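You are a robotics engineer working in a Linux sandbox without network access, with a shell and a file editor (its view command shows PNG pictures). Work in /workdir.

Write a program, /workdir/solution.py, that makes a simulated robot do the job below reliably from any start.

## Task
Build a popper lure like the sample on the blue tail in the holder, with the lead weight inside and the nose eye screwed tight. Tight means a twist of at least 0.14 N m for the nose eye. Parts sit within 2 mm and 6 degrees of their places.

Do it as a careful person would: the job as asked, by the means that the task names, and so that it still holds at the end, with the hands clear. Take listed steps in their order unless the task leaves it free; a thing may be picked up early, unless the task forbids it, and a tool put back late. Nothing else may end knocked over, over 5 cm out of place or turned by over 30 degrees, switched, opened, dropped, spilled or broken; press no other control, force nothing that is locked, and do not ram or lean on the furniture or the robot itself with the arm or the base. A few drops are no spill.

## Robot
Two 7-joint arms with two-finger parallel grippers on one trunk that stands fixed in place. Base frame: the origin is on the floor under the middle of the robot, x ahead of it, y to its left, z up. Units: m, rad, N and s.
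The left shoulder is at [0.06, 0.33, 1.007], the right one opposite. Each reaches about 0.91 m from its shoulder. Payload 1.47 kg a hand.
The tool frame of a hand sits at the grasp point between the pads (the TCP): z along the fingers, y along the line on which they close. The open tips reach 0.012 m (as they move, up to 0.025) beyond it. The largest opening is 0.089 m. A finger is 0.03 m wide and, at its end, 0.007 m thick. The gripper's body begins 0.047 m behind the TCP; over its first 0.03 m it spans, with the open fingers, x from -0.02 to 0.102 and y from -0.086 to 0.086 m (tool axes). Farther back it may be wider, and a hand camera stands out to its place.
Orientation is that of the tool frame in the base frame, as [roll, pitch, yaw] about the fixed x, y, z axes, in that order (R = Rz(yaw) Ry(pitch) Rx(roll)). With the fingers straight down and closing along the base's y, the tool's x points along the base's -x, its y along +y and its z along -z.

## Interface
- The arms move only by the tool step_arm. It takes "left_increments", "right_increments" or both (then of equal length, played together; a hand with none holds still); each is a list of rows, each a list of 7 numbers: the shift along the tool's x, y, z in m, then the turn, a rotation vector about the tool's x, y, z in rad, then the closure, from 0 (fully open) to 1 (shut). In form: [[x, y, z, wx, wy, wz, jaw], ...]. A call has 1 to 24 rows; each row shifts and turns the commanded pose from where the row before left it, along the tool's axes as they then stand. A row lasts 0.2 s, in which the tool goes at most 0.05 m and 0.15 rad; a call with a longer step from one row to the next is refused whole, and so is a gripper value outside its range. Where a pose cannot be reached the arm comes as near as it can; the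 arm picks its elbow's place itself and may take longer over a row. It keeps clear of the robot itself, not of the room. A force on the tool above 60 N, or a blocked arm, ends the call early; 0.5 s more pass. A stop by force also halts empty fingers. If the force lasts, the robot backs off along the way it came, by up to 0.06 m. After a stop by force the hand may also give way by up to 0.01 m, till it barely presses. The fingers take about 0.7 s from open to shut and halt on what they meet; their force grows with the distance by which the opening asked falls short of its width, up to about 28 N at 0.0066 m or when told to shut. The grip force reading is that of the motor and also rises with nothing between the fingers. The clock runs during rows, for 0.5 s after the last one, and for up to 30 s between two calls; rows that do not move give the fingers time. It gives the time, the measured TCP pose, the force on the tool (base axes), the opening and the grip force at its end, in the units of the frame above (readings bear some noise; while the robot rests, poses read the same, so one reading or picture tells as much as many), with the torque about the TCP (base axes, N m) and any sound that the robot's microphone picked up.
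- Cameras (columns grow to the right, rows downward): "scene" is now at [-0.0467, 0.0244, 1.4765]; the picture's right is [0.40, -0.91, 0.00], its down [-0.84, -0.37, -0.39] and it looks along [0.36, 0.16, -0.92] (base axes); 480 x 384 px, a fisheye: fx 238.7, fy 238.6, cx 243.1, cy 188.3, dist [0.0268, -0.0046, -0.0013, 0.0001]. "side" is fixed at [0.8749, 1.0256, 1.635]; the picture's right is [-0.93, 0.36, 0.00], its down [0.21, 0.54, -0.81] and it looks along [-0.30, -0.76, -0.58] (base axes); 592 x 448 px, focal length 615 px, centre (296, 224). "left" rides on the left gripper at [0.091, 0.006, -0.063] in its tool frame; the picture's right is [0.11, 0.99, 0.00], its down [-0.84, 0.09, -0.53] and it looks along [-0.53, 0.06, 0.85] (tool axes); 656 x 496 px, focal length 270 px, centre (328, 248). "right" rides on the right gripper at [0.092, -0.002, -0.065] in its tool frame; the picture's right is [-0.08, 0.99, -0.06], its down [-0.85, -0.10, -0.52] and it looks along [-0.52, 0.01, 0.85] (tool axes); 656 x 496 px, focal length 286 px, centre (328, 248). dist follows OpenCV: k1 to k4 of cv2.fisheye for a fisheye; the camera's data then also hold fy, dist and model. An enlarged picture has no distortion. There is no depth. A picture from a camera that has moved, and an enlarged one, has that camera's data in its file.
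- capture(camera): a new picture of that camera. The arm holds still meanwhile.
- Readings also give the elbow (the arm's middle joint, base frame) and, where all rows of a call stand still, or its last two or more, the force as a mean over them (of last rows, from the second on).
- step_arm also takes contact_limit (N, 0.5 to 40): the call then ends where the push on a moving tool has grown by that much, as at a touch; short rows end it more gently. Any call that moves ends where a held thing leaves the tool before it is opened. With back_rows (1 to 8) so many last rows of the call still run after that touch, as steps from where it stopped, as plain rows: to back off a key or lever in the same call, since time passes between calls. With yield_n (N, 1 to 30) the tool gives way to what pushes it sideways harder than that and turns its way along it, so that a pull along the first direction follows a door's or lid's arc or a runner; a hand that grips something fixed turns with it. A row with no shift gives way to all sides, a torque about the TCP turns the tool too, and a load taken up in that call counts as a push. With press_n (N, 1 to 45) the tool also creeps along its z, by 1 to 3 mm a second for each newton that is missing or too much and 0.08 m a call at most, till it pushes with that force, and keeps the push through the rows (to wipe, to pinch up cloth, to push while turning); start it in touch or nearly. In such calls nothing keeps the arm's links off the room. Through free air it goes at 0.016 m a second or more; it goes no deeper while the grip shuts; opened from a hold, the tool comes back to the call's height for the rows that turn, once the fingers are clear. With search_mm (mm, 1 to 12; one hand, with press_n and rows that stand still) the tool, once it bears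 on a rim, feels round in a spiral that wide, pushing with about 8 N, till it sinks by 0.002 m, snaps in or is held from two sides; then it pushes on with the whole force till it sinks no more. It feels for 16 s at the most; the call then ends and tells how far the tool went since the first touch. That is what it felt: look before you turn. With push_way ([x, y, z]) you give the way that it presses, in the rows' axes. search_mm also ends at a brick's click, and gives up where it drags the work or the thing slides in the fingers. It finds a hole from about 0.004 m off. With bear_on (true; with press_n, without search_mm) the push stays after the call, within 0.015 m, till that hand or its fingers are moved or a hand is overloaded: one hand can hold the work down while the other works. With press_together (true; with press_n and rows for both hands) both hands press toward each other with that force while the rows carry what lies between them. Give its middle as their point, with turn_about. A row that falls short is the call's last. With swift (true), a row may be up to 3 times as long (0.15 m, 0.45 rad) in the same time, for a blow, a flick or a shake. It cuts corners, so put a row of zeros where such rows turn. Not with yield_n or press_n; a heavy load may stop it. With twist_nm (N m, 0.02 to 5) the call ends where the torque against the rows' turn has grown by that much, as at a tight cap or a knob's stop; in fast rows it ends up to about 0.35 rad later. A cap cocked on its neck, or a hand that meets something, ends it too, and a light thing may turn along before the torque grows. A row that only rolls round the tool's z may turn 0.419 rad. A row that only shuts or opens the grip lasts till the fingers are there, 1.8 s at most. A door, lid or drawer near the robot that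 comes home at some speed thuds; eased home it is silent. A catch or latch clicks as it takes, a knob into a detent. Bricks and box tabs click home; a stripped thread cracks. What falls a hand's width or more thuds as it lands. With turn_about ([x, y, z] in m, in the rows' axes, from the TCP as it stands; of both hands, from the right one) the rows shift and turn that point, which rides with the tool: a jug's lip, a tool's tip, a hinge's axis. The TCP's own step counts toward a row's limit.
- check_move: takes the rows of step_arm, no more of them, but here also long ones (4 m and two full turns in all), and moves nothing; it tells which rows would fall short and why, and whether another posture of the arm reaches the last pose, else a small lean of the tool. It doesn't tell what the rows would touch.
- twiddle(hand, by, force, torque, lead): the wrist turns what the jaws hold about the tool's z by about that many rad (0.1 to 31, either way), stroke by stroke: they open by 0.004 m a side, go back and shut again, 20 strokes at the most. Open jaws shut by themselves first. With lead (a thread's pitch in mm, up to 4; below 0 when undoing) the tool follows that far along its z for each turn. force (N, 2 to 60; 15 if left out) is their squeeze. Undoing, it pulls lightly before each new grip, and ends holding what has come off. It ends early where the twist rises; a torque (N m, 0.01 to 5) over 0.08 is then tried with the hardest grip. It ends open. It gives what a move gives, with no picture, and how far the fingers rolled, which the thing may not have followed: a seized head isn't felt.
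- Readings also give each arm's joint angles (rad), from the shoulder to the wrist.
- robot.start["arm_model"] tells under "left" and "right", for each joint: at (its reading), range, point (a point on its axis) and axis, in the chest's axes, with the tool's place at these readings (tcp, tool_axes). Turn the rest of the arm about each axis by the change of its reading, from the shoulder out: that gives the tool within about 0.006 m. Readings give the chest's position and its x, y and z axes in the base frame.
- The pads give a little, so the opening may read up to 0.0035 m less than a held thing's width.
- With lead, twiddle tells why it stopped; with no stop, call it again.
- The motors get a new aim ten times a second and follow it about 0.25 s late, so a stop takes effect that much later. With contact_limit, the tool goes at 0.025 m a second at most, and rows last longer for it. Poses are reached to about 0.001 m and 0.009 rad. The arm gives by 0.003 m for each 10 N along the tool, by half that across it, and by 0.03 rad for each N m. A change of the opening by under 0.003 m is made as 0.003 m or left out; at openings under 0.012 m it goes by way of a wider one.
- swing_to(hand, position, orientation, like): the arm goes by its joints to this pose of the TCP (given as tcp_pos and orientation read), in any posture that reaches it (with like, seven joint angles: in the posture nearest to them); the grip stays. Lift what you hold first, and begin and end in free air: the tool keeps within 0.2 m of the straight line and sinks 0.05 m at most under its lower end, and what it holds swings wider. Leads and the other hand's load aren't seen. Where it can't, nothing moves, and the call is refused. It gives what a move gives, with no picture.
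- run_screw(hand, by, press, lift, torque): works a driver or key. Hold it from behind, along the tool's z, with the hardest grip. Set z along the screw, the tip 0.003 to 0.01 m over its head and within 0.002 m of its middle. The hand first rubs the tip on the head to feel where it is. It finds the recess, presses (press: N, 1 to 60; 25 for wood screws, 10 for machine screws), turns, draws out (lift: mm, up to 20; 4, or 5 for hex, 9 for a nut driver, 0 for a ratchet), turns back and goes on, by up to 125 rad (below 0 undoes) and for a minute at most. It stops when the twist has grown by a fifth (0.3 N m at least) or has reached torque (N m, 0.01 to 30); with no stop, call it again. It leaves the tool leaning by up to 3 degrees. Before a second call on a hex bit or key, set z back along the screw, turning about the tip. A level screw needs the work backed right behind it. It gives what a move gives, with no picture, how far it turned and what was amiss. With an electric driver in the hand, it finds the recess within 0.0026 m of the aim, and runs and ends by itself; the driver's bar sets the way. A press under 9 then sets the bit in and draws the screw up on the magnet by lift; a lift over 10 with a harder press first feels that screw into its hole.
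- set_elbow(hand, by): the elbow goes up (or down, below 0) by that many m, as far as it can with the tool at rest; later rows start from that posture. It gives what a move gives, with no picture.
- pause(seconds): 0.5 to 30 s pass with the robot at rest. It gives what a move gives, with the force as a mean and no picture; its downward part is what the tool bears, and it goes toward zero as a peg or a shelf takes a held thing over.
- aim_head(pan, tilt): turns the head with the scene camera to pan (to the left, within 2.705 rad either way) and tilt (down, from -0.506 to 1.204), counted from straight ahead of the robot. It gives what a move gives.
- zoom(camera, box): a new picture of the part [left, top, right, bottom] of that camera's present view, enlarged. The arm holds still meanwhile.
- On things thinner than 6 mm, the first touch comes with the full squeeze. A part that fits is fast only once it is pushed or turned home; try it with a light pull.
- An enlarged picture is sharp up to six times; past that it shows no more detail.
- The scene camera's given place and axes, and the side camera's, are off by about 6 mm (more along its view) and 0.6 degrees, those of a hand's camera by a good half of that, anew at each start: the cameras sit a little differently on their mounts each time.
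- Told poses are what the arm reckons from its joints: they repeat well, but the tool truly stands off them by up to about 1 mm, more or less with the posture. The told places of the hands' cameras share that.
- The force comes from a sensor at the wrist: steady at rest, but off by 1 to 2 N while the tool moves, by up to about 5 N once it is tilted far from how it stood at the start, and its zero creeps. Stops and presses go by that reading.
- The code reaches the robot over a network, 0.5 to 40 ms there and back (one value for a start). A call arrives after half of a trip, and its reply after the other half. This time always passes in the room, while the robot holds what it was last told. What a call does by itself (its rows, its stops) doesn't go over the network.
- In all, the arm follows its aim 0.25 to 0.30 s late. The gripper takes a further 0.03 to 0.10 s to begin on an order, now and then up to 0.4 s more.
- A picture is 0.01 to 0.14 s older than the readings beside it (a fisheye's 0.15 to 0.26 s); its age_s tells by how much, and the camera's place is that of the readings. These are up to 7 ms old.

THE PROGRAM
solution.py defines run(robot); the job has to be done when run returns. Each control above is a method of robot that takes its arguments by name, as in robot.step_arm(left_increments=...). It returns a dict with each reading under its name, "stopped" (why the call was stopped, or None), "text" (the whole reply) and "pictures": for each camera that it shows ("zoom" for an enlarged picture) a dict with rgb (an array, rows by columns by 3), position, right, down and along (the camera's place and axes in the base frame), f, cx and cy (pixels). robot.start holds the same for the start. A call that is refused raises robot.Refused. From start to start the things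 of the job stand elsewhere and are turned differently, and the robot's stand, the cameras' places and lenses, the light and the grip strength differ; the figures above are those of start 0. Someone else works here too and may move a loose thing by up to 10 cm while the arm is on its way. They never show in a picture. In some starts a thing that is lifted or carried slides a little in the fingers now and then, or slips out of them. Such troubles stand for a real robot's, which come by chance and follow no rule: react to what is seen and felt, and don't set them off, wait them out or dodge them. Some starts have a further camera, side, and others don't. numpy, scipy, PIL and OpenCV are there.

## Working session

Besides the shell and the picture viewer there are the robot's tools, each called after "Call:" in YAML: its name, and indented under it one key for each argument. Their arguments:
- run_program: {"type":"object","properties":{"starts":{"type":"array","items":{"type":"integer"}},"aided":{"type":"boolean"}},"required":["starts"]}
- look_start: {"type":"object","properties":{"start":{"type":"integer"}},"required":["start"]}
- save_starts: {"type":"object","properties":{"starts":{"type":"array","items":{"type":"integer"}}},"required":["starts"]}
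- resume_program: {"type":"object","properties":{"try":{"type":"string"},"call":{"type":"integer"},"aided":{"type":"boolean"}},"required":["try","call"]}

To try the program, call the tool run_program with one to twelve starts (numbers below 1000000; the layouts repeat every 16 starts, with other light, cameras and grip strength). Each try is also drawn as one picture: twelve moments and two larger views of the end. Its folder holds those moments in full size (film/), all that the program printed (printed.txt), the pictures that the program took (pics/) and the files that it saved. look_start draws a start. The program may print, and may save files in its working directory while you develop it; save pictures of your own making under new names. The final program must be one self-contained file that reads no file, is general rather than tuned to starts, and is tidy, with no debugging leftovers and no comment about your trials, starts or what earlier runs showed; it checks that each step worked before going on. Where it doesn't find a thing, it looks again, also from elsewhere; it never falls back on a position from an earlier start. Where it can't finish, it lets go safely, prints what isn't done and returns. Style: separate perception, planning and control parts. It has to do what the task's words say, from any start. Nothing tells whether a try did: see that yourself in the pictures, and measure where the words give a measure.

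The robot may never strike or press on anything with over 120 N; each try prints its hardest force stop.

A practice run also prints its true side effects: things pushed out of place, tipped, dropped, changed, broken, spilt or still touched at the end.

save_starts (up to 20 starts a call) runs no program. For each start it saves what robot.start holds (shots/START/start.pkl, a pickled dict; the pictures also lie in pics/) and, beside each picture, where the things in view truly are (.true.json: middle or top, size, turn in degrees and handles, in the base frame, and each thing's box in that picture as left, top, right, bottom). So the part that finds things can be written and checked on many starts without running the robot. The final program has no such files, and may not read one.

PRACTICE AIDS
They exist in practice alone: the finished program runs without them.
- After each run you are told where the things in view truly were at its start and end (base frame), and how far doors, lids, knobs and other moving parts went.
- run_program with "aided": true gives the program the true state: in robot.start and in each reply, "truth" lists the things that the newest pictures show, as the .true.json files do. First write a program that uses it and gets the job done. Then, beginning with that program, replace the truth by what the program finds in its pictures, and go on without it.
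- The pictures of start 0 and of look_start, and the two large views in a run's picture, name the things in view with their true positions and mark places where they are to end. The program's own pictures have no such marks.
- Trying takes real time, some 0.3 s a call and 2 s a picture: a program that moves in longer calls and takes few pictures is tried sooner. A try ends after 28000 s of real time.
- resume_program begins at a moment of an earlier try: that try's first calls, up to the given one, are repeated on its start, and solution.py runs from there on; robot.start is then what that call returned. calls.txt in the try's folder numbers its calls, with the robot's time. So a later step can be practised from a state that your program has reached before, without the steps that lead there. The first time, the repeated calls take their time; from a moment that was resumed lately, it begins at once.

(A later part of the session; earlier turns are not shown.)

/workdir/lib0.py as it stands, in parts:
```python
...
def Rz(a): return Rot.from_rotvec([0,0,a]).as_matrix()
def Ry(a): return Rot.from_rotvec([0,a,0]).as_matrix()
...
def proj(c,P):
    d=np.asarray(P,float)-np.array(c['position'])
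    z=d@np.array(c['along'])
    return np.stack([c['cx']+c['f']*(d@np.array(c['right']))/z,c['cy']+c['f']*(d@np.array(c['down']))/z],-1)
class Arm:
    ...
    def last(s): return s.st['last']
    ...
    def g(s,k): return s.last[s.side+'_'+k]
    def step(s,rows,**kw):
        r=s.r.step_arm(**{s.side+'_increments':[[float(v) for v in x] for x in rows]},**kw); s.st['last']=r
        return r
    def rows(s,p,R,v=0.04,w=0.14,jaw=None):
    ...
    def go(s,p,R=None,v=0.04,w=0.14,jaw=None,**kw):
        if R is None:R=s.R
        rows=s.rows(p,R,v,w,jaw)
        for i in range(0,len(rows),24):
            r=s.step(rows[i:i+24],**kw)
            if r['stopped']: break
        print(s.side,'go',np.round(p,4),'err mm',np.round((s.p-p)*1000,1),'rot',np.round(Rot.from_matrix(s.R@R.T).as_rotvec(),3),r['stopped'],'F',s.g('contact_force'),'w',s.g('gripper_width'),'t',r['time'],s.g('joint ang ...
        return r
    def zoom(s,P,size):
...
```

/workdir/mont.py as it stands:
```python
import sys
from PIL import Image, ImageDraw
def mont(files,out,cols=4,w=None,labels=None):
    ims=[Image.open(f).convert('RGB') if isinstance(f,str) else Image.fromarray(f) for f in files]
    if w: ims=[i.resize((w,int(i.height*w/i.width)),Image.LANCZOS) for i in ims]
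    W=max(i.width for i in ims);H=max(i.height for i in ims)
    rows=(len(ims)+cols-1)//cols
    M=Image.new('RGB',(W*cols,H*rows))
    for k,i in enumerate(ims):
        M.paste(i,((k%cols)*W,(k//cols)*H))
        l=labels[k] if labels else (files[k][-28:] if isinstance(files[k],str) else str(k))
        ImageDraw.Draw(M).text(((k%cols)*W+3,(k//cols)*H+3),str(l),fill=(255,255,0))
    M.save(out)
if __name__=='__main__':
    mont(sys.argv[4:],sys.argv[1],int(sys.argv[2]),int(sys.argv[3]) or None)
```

View /workdir/tmp/a.png

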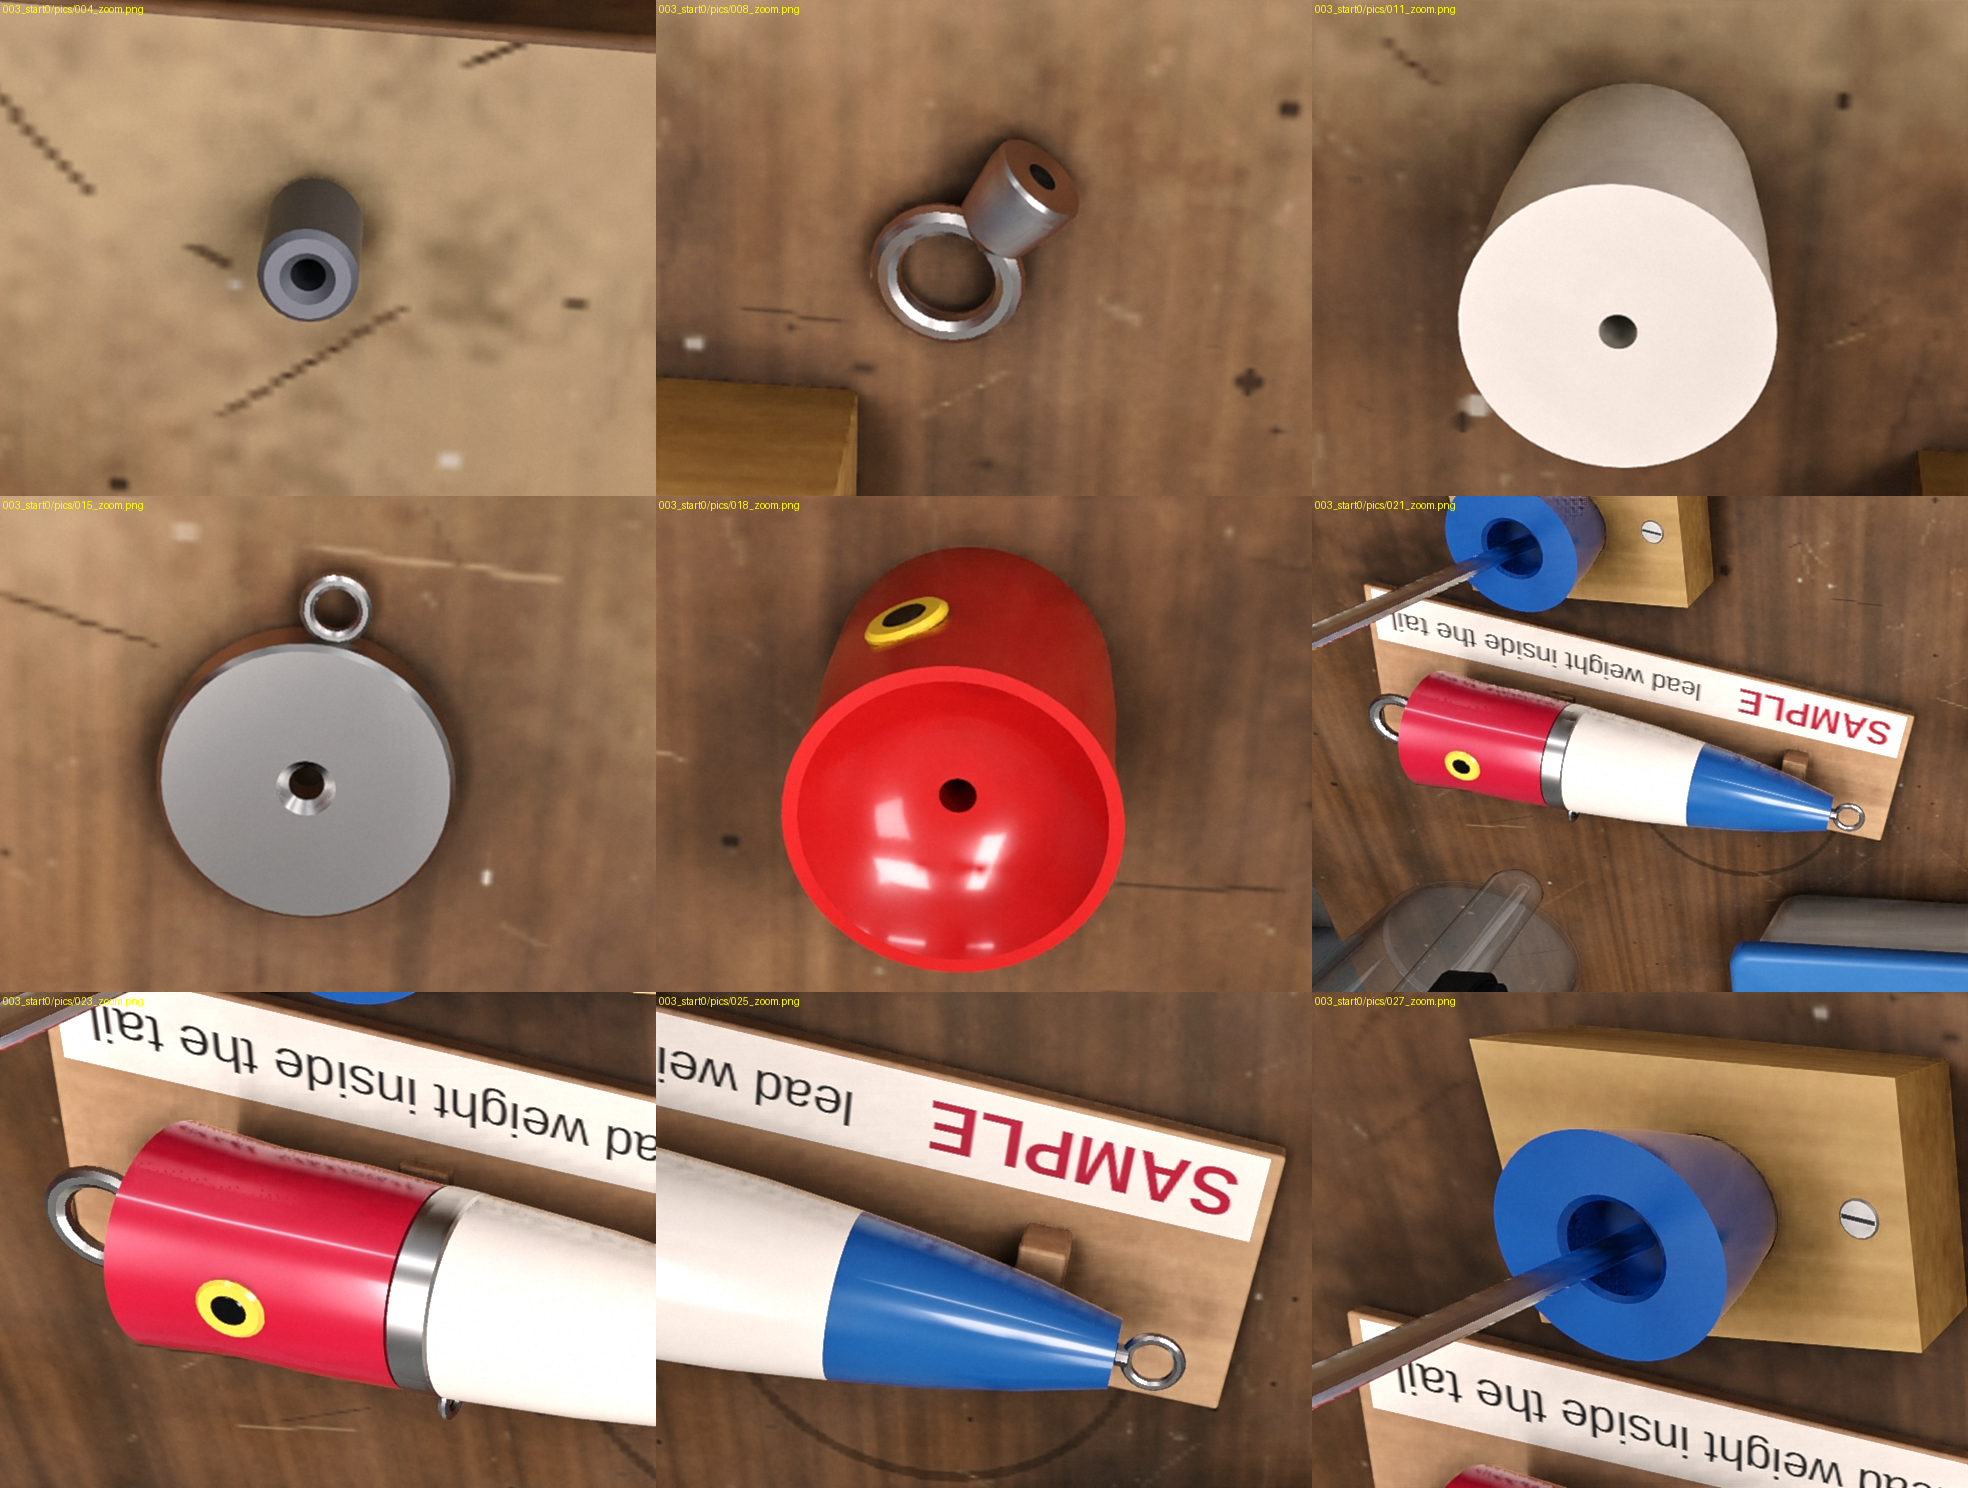

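View /workdir/tmp/b.png

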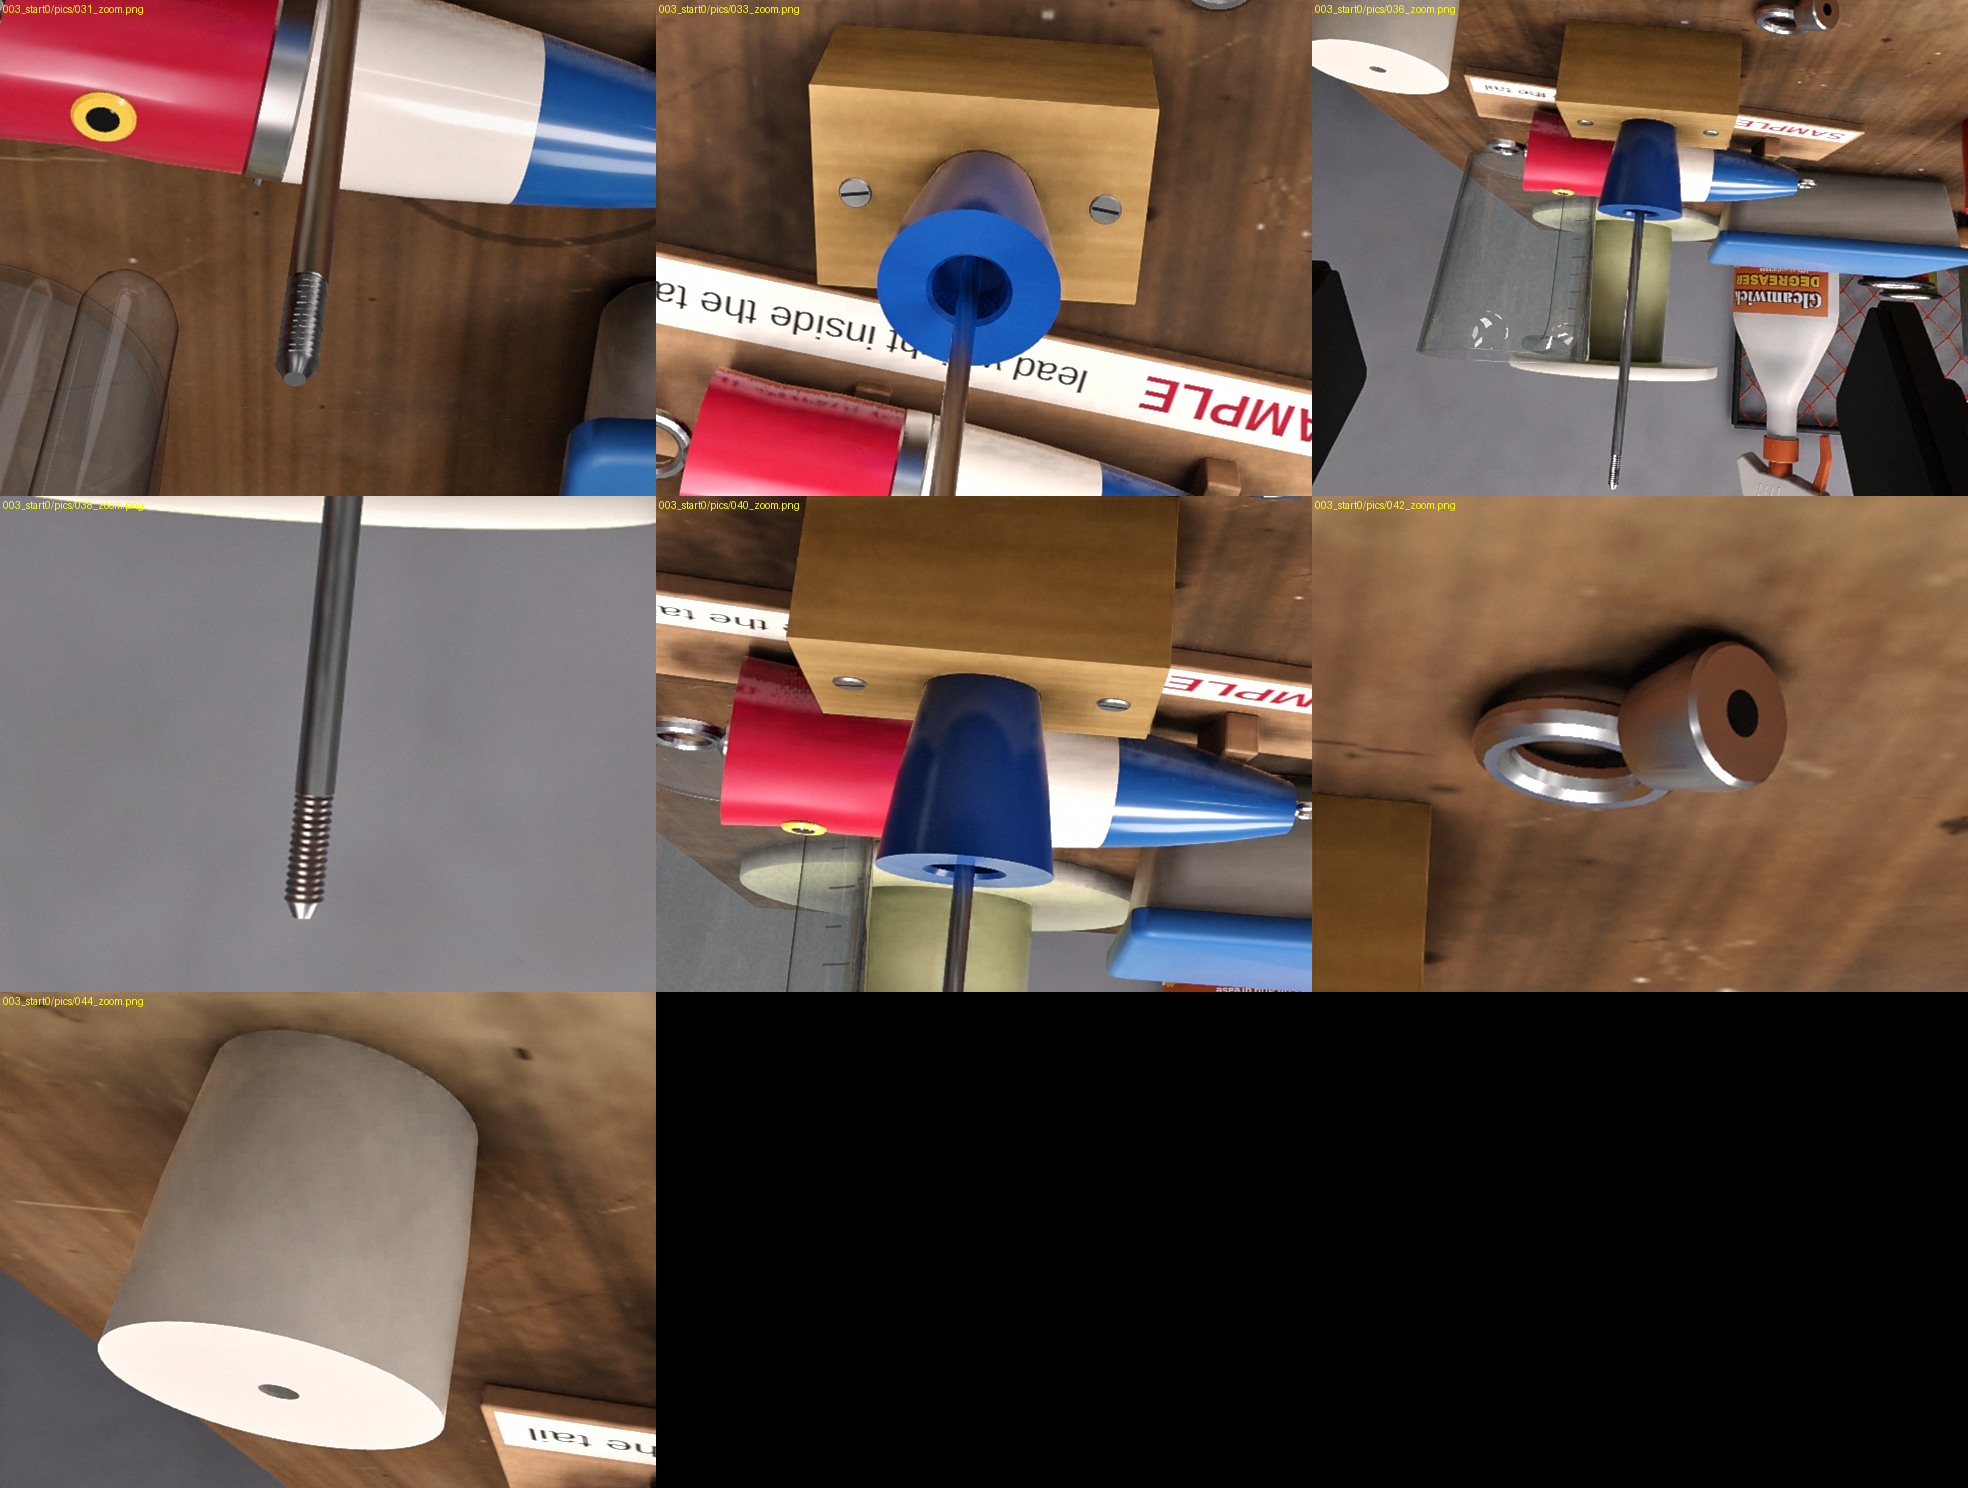

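```bash
cd /workdir
cat > kin.py <<'E'
import numpy as np,pickle
from scipy.spatial.transform import Rotation as Rot
class Kin:
    def __init__(s,m,chest):
        s.at=np.array(m['at']);s.rng=np.array(m['range']);s.pt=np.array(m['point'])+chest;s.ax=np.array(m['axis']);s.ax/=np.linalg.norm(s.ax,axis=1)[:,None]
        s.tcp=np.array(m['tcp'])+chest;s.R=np.array(m['tool_axes']).T
    def fk(s,q):
        R=np.eye(3);t=np.zeros(3);P=[];A=[]
        for i in range(7):
            P.append(R@s.pt[i]+t);A.append(R@s.ax[i])
            Ri=Rot.from_rotvec(s.ax[i]*(q[i]-s.at[i])).as_matrix()
            t=t+R@(s.pt[i]-Ri@s.pt[i]);R=R@Ri
        return R@s.tcp+t,R@s.R,np.array(P),np.array(A)
if __name__=='__main__':
    np.set_printoptions(precision=4,suppress=True)
    for sd in(0,5):
      st=pickle.load(open(f'shots/{sd}/start.pkl','rb'))
      for h in('left','right'):
        k=Kin(st['arm_model'][h],np.array(st['chest position']))
        p,R,P,A=k.fk(np.zeros(7));print(h,p,R.ravel());print(np.c_[P,A])
E
python3 kin.py
cat > e2.py <<'E'
def frame(z,x):
    z=np.array(z,float);z/=np.linalg.norm(z);x=np.array(x,float);x-=z*(x@z);x/=np.linalg.norm(x)
    return np.c_[x,np.cross(z,x),z]
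def swing(A,p,R,like=None):
    kw={} if like is None else {'like':like}
    r=A.r.swing_to(hand=A.side,position=list(map(float,p)),orientation=list(map(float,Rot.from_matrix(R).as_euler('xyz'))),**kw);A.st['last']=r
    print('swing',A.side,np.round((A.p-p)*1000,1),np.round(Rot.from_matrix(A.R@R.T).as_rotvec(),3),r['stopped'],r['time'],A.g('joint angles'))
def run(robot):
    st={'last':robot.start}
    L=Arm(robot,'left',st);R=Arm(robot,'right',st)
    out=[]
    P=np.array([0.42,0.15,1.08])
    swing(L,P,frame([0,0,-1],[1,0,0]),[0.5,-0.3,0,1.9,0,1.5,0])
    swing(R,[0.42,-0.15,1.04],frame([0,0.85,0.52],[0,0,1]))
    def shot(size=0.25,dz=0.06):
        z=R.zoom(L.p+[0,0,dz],size); out.append((z,L.p,L.R,L.g('gripper_width')))
    for yaw in(0,np.pi/2):
        L.go(P,Rz(-yaw)@frame([0,0,-1],[1,0,0]))
        for jaw in(0,0.4,0.72,1):
            L.jaw=jaw;L.step([[0,0,0,0,0,0,jaw]]);print(jaw,L.g('gripper_width'),L.g('grasp_force'),L.last['time'])
            shot();shot(0.09,0)
            if yaw==0: out.append((robot.capture(camera='left')['pictures']['left'],L.p,L.R,L.g('gripper_width')))
    pickle.dump(out,open('out.pkl','wb'))
E
sed -i "s/^        print('zoom'.*$//" lib0.py; cat lib0.py e2.py > solution.py
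```

```text
left [-0.0409  0.33    1.8893] [-1.      0.      0.0002 -0.     -1.     -0.      0.0002 -0.      1.    ]
[[ 0.0599  0.33    1.0069  0.      0.     -1.    ]
 [ 0.0599  0.33    1.0069 -0.      1.      0.    ]
 [ 0.0599  0.33    1.2999 -0.0001  0.     -1.    ]
 [ 0.1125  0.3301  1.2999 -0.0001  1.     -0.    ]
 [ 0.035   0.33    1.6424 -0.0001 -0.     -1.    ]
 [ 0.035   0.33    1.6424 -0.0002  1.      0.0001]
 [-0.0409  0.33    1.7395 -0.0002  0.     -1.    ]]
right [-0.041  -0.3299  1.8892] [-1.     -0.0001 -0.      0.0001 -1.      0.     -0.      0.      1.    ]
[[ 0.0599 -0.33    1.0069  0.      0.      1.    ]
 [ 0.0599 -0.33    1.0069  0.      1.      0.    ]
 [ 0.0599 -0.33    1.2999  0.     -0.      1.    ]
 [ 0.1124 -0.33    1.2999  0.0001  1.     -0.    ]
 [ 0.035  -0.33    1.6424 -0.      0.      1.    ]
 [ 0.035  -0.33    1.6424  0.0001  1.     -0.    ]
 [-0.041  -0.3299  1.7394 -0.      0.      1.    ]]
left [-0.041   0.3301  1.8892] [-1.      0.0001  0.0001 -0.0001 -1.      0.0001  0.0001  0.0001  1.    ]
[[ 0.0599  0.33    1.007   0.      0.     -1.    ]
 [ 0.0599  0.33    1.007  -0.0001  1.      0.    ]
 [ 0.0599  0.33    1.3    -0.     -0.0001 -1.    ]
 [ 0.1124  0.33    1.3    -0.0001  1.     -0.0001]
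 [ 0.035   0.33    1.6424 -0.0001 -0.0001 -1.    ]
 [ 0.035   0.33    1.6424 -0.0001  1.     -0.0001]
 [-0.0411  0.3301  1.7395 -0.0001 -0.0001 -1.    ]]
right [-0.0411 -0.3299  1.8894] [-1.     -0.     -0.      0.     -1.      0.0001 -0.      0.0001  1.    ]
[[ 0.0599 -0.33    1.007   0.      0.      1.    ]
 [ 0.0599 -0.33    1.007  -0.      1.      0.    ]
 [ 0.0599 -0.33    1.3     0.0001  0.      1.    ]
 [ 0.1124 -0.33    1.3     0.      1.      0.    ]
 [ 0.0348 -0.33    1.6426 -0.     -0.0001  1.    ]
 [ 0.0348 -0.33    1.6426  0.      1.     -0.    ]
 [-0.0411 -0.3299  1.7396 -0.      0.0001  1.    ]]
```

Call:
run_program:
  starts: [13]
  aided: true

```text
start 13: the program crashed; ended at 4 s after 2 calls; force stops 0; side effects: none; picture: runs/004_start13/film.png
truly, at the start (base frame, m): lead weight middle [0.687, -0.042, 0.814], turned -144.0 degrees; white lure body middle [0.626, -0.002, 0.827], turned 104.0 degrees; silver hook collar middle [0.717, 0.19, 0.808], turned -22.0 degrees; red lure head middle [0.649, 0.121, 0.828], turned -30.0 degrees; nose eye middle [0.689, -0.116, 0.809], turned -3.0 degrees
truly, at the end (base frame, m): lead weight middle [0.687, -0.042, 0.814], turned -144.0 degrees; white lure body middle [0.626, -0.002, 0.827], turned 104.0 degrees; silver hook collar middle [0.717, 0.19, 0.808], turned -22.0 degrees; red lure head middle [0.649, 0.121, 0.828], turned -30.0 degrees; nose eye middle [0.689, -0.116, 0.809], turned -3.0 degrees; blue lure tail middle [0.733, 0.02, 0.892], turned -96.0 degrees
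swing left [ 0.1 -0.2  0.4] [ 0.002 -0.002 -0.002] None 4.0 [0.152, -0.269, 0.269, 1.984, 0.07, 1.415, 0.4]
Traceback (most recent call last):
  File "solution.py", line 64, in run
    swing(R,[0.42,-0.15,1.04],frame([0,0.85,0.52],[0,0,1]))
    ~~~~~^^^^^^^^^^^^^^^^^^^^^^^^^^^^^^^^^^^^^^^^^^^^^^^^^^
  File "solution.py", line 56, in swing
    r=A.r.swing_to(hand=A.side,position=list(map(float,p)),orientation=list(map(float,Rot.from_matrix(R).as_euler('xyz'))),**kw);A.st['last']=r
Refused: it found no way there; nothing moved
```

```bash
cd /workdir; python3 - <<'E'
s=open('e2.py').read()
s=s.replace("swing(R,[0.42,-0.15,1.04],frame([0,0.85,0.52],[0,0,1]))","swing(R,[0.42,-0.08,1.12],frame([0,0.85,-0.52],[0,0,-1]))")
open('e2.py','w').write(s)
E
cat lib0.py e2.py > solution.py
```

```text
(no output)
```

Call:
run_program:
  starts: [13]
  aided: true

```text
start 13: the program ran to its end; ended at 23 s after 48 calls; force stops 0; side effects: none; picture: runs/005_start13/film.png
truly, at the start (base frame, m): lead weight middle [0.687, -0.042, 0.814], turned -144.0 degrees; white lure body middle [0.626, -0.002, 0.827], turned 104.0 degrees; silver hook collar middle [0.717, 0.19, 0.808], turned -22.0 degrees; red lure head middle [0.649, 0.121, 0.828], turned -30.0 degrees; nose eye middle [0.689, -0.116, 0.809], turned -3.0 degrees
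truly, at the end (base frame, m): lead weight middle [0.687, -0.042, 0.814], turned -144.0 degrees; white lure body middle [0.626, -0.002, 0.827], turned 104.0 degrees; silver hook collar middle [0.717, 0.19, 0.808], turned -22.0 degrees; red lure head middle [0.649, 0.121, 0.828], turned -30.0 degrees; nose eye middle [0.689, -0.116, 0.809], turned -3.0 degrees; blue lure tail middle [0.733, 0.02, 0.892], turned -96.0 degrees
swing left [-0.3  0.3  0.4] [0.    0.    0.002] None 4.0 [0.168, -0.269, 0.253, 1.986, 0.066, 1.417, 0.403]
swing right [-0.2  0.1  0.1] [0.004 0.003 0.002] None 9.0 [-0.014, -0.379, 0.143, 2.271, 1.126, 1.326, 1.342]
left go [0.42 0.15 1.08] err mm [-0.2  0.  -0.7] rot [0. 0. 0.] None F [0.1, -0.2, 0.1] w 0.0887 t 9.8 [0.169, -0.269, 0.253, 1.988, 0.066, 1.414, 0.403]
0 0.0887 0.1 10.6
0.4 0.0527 0.0 11.9
0.72 0.0248 0.0 13.2
1 0.0 22.5 14.5
left go [0.42 0.15 1.08] err mm [ 0.1 -0.3  0.5] rot [-0.002 -0.004  0.002] None F [-0.1, -0.3, 0.2] w 0.0 t 17.6 [0.349, -0.262, 0.098, 1.986, 0.026, 1.412, -1.129]
0 0.0887 0.0 19.0
0.4 0.0527 0.0 20.2
0.72 0.0248 0.0 21.3
1 0.0 22.5 22.6
```

```bash
cd /workdir; ls runs/005_start13; cat > v1.py <<'E'
import pickle,cv2,numpy as np,glob
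from lib0 import proj
from mont import mont
o=pickle.load(open(glob.glob('runs/005_start13/**/out.pkl',recursive=True)[0],'rb'))
def rect(e,axis,off,xr,zr,res):
    c,p,R,w=e
    a=np.arange(xr[0],xr[1],res);z=np.arange(zr[0],zr[1],res)
    A,Z=np.meshgrid(a,z);P=np.zeros(A.shape+(3,));P[...,axis]=A;P[...,1-axis]=off;P[...,2]=Z
    uv=proj(c,P@R.T+p).astype(np.float32)
    im=(255*(c['rgb']/255.)**0.55).astype(np.uint8)
    im=cv2.remap(im,uv[...,0],uv[...,1],cv2.INTER_LINEAR)
    for v in np.arange(-0.2,0.2,0.01):
        col=(255,0,0) if abs(v)<1e-6 else (0,255,0)
        x=int((v-xr[0])/res);y=int((v-zr[0])/res)
        if 0<=x<im.shape[1]: im[::4,x]=col
        if 0<=y<im.shape[0]: im[y,::4]=col
    return im
ims=[rect(o[0],0,0,(-.08,.14),(-.17,.05),.0004),rect(o[12],1,0,(-.11,.11),(-.17,.05),.0004),rect(o[14],1,0,(-.11,.11),(-.17,.05),.0004),rect(o[18],1,0,(-.11,.11),(-.17,.05),.0004),rect(o[10],0,0,(-.05,.05),(-.055,.045),.00018),o[11][0]['rgb']]
mont(ims,'tmp/a.png',3,550)
E
python3 v1.py
```

```text
calls.txt
film
film.png
out.pkl
pics
printed.txt
solution.py
```

View /workdir/tmp/a.png

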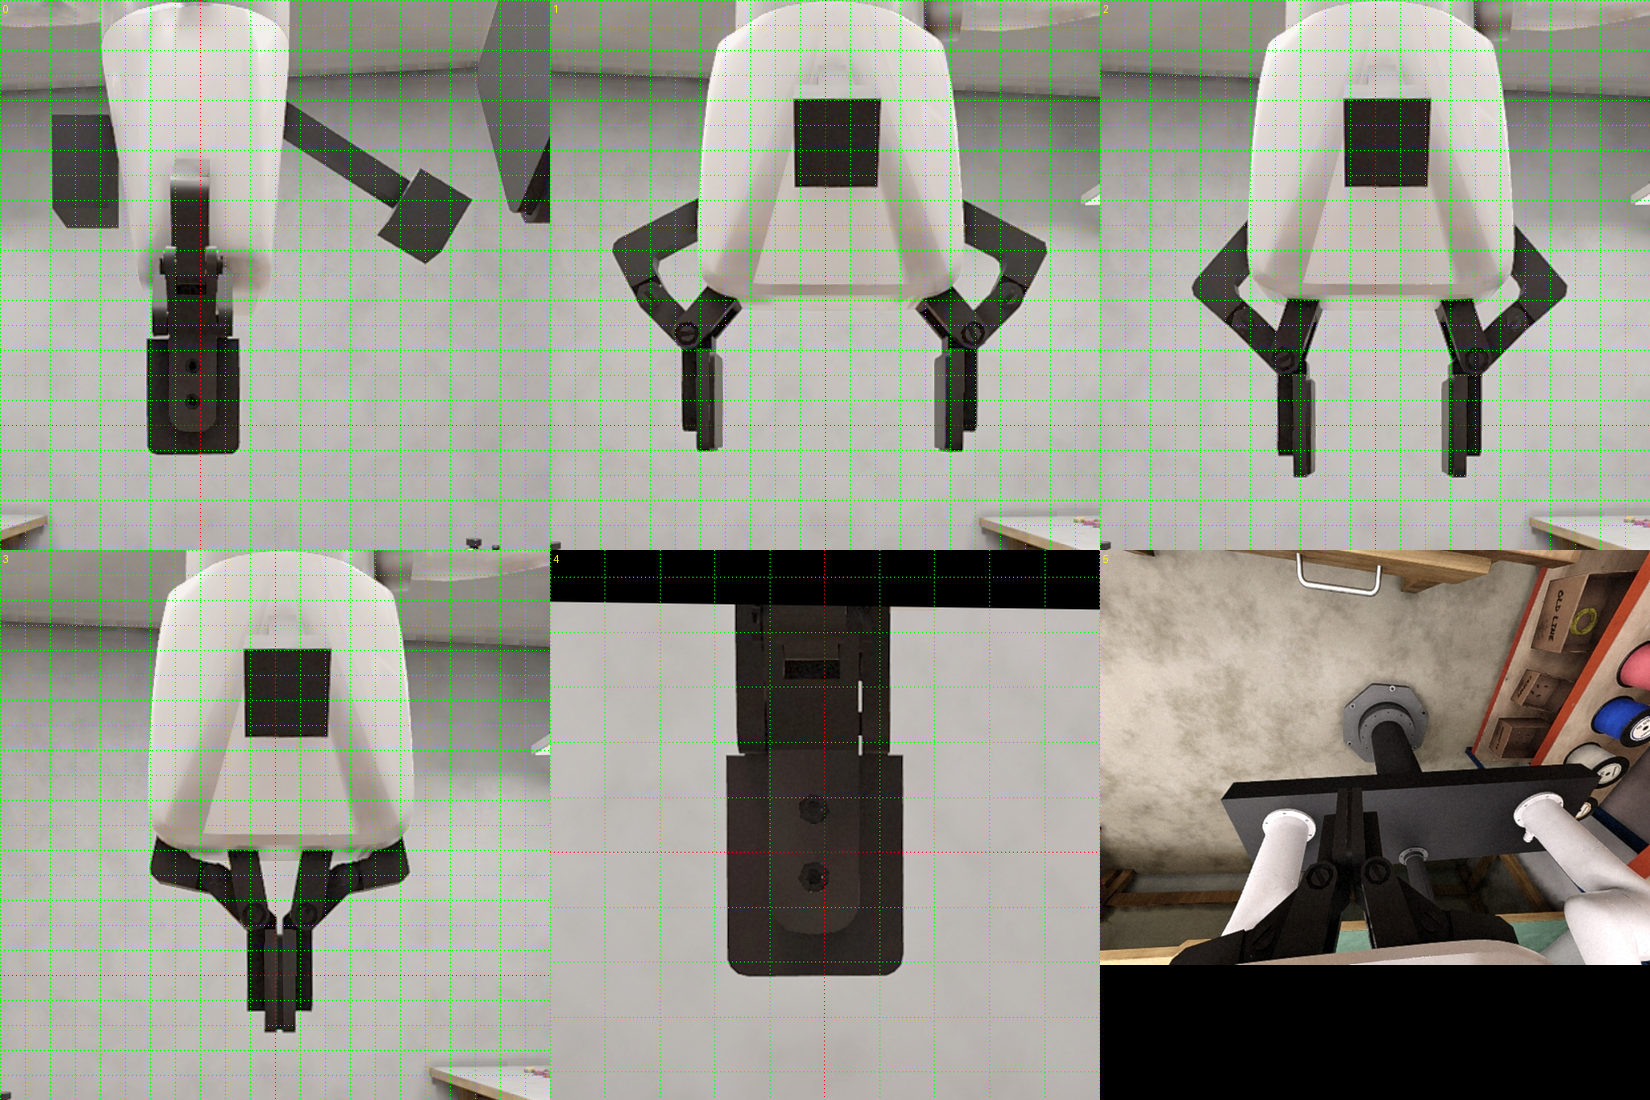

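```bash
cd /workdir
cat > e3.py <<'E'
SH={'left':np.array([.06,.33,1.007]),'right':np.array([.06,-.33,1.007])}
def tool(az,lean):
    return Rz(np.radians(az))@Ry(-np.radians(lean))@np.diag([1.,-1,-1])
def swing(A,p,R,like=None):
    kw={} if like is None else {'like':like}
    r=A.r.swing_to(hand=A.side,position=list(map(float,p)),orientation=list(map(float,Rot.from_matrix(R).as_euler('xyz'))),**kw);A.st['last']=r
    print('swing',A.side,np.round((A.p-p)*1000,1),np.round(Rot.from_matrix(A.R@R.T).as_rotvec(),3),r['stopped'],r['time'],A.g('joint angles'))
def slack(side,p,R):
    z=R[:,2];v=p-.247*z-SH[side];a=v@z
    return .649-np.hypot(a,np.linalg.norm(v-a*z)-.076)
def run(robot):
    st={'last':robot.start}
    L=Arm(robot,'left',st);R=Arm(robot,'right',st)
    T={t['name']:t for t in robot.start['truth']}
    out=[]
    def park(A):
        s=1 if A.side=='left' else -1
        swing(A,[0.42,s*0.33,1.12],tool(0,30),[0,-0.5,0,2.0,0,1.0,0])
    def keep(tag,A,z): out.append((tag,A.side,z,A.p,A.R,A.g('gripper_width')))
    park(L);park(R)
    for A,y in((L,.17),(R,-.12)):
        r=A.go([0.52,y,1.08],tool(0,35)); print(r['pictures'].keys())
        r=robot.capture(camera=A.side);T.update({t['name']:t for t in r['truth']})
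        keep('survey',A,r['pictures'][A.side])
        for b in([100,30,340,212],[316,30,556,212],[100,180,340,362],[316,180,556,362]):
            r=robot.zoom(camera=A.side,box=b);T.update({t['name']:t for t in r['truth']})
            keep('tile',A,r['pictures']['zoom'])
    park(R)
    tail=np.array(T['blue lure tail']['centre']);tip=tail+[0,0,.085];top=tip-[0,0,.103]
    for A in(L,R):
        rad=np.degrees(np.arctan2(*(tip-SH[A.side])[1::-1]))
        for daz,lean,off in((0,25,(-.0,0,.05)),(-50,38,(.0,0,.055)),(0,60,(.02,0.0,.08)),(50,38,(.0,0,.055)),(0,40,(.12,0,.09))):
            Rt=tool(rad+daz,lean);p=tip-Rt@np.array(off);p[2]=max(p[2],tip[2]+.045)
            print('slack',slack(A.side,p,Rt))
            if daz==-50: print(robot.check_move(**{A.side+'_increments':[[float(v) for v in x] for x in A.rows(p+[.2,0,0],Rt,1,1)]}))
            A.go(p,Rt);st['last']=robot.pause(seconds=0.5)
            keep('top',A,A.zoom(top,.085));keep('tip',A,A.zoom(tip-[0,0,.02],.05))
        A.go(A.p+[-.08,0,.05],tool(rad,33))
        for n in ['lead weight','nose eye','white lure body','silver hook collar','red lure head']:
            c=np.array(T[n]['centre'])
            if (c[1]>0)!=(A.side=='left'):continue
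            rad=np.degrees(np.arctan2(*(c-SH[A.side])[1::-1]))
            for daz,lean,back in((-40,30,-.02),(40,45,.12)):
                Rt=tool(rad+daz,lean);p=c-back*Rz(np.radians(rad+daz))[:,0];p[2]=tip[2]+.05
                print('slack',slack(A.side,p,Rt))
                A.go(p,Rt);st['last']=robot.pause(seconds=0.5)
                keep(n,A,A.zoom(c,.055 if n[:4] in('lead','nose') else .085))
        A.go(A.p+[-.03,0,.05]);park(A)
    pickle.dump((out,T),open('out.pkl','wb'))
E
cat lib0.py e3.py > solution.py
```

```text
(no output)
```

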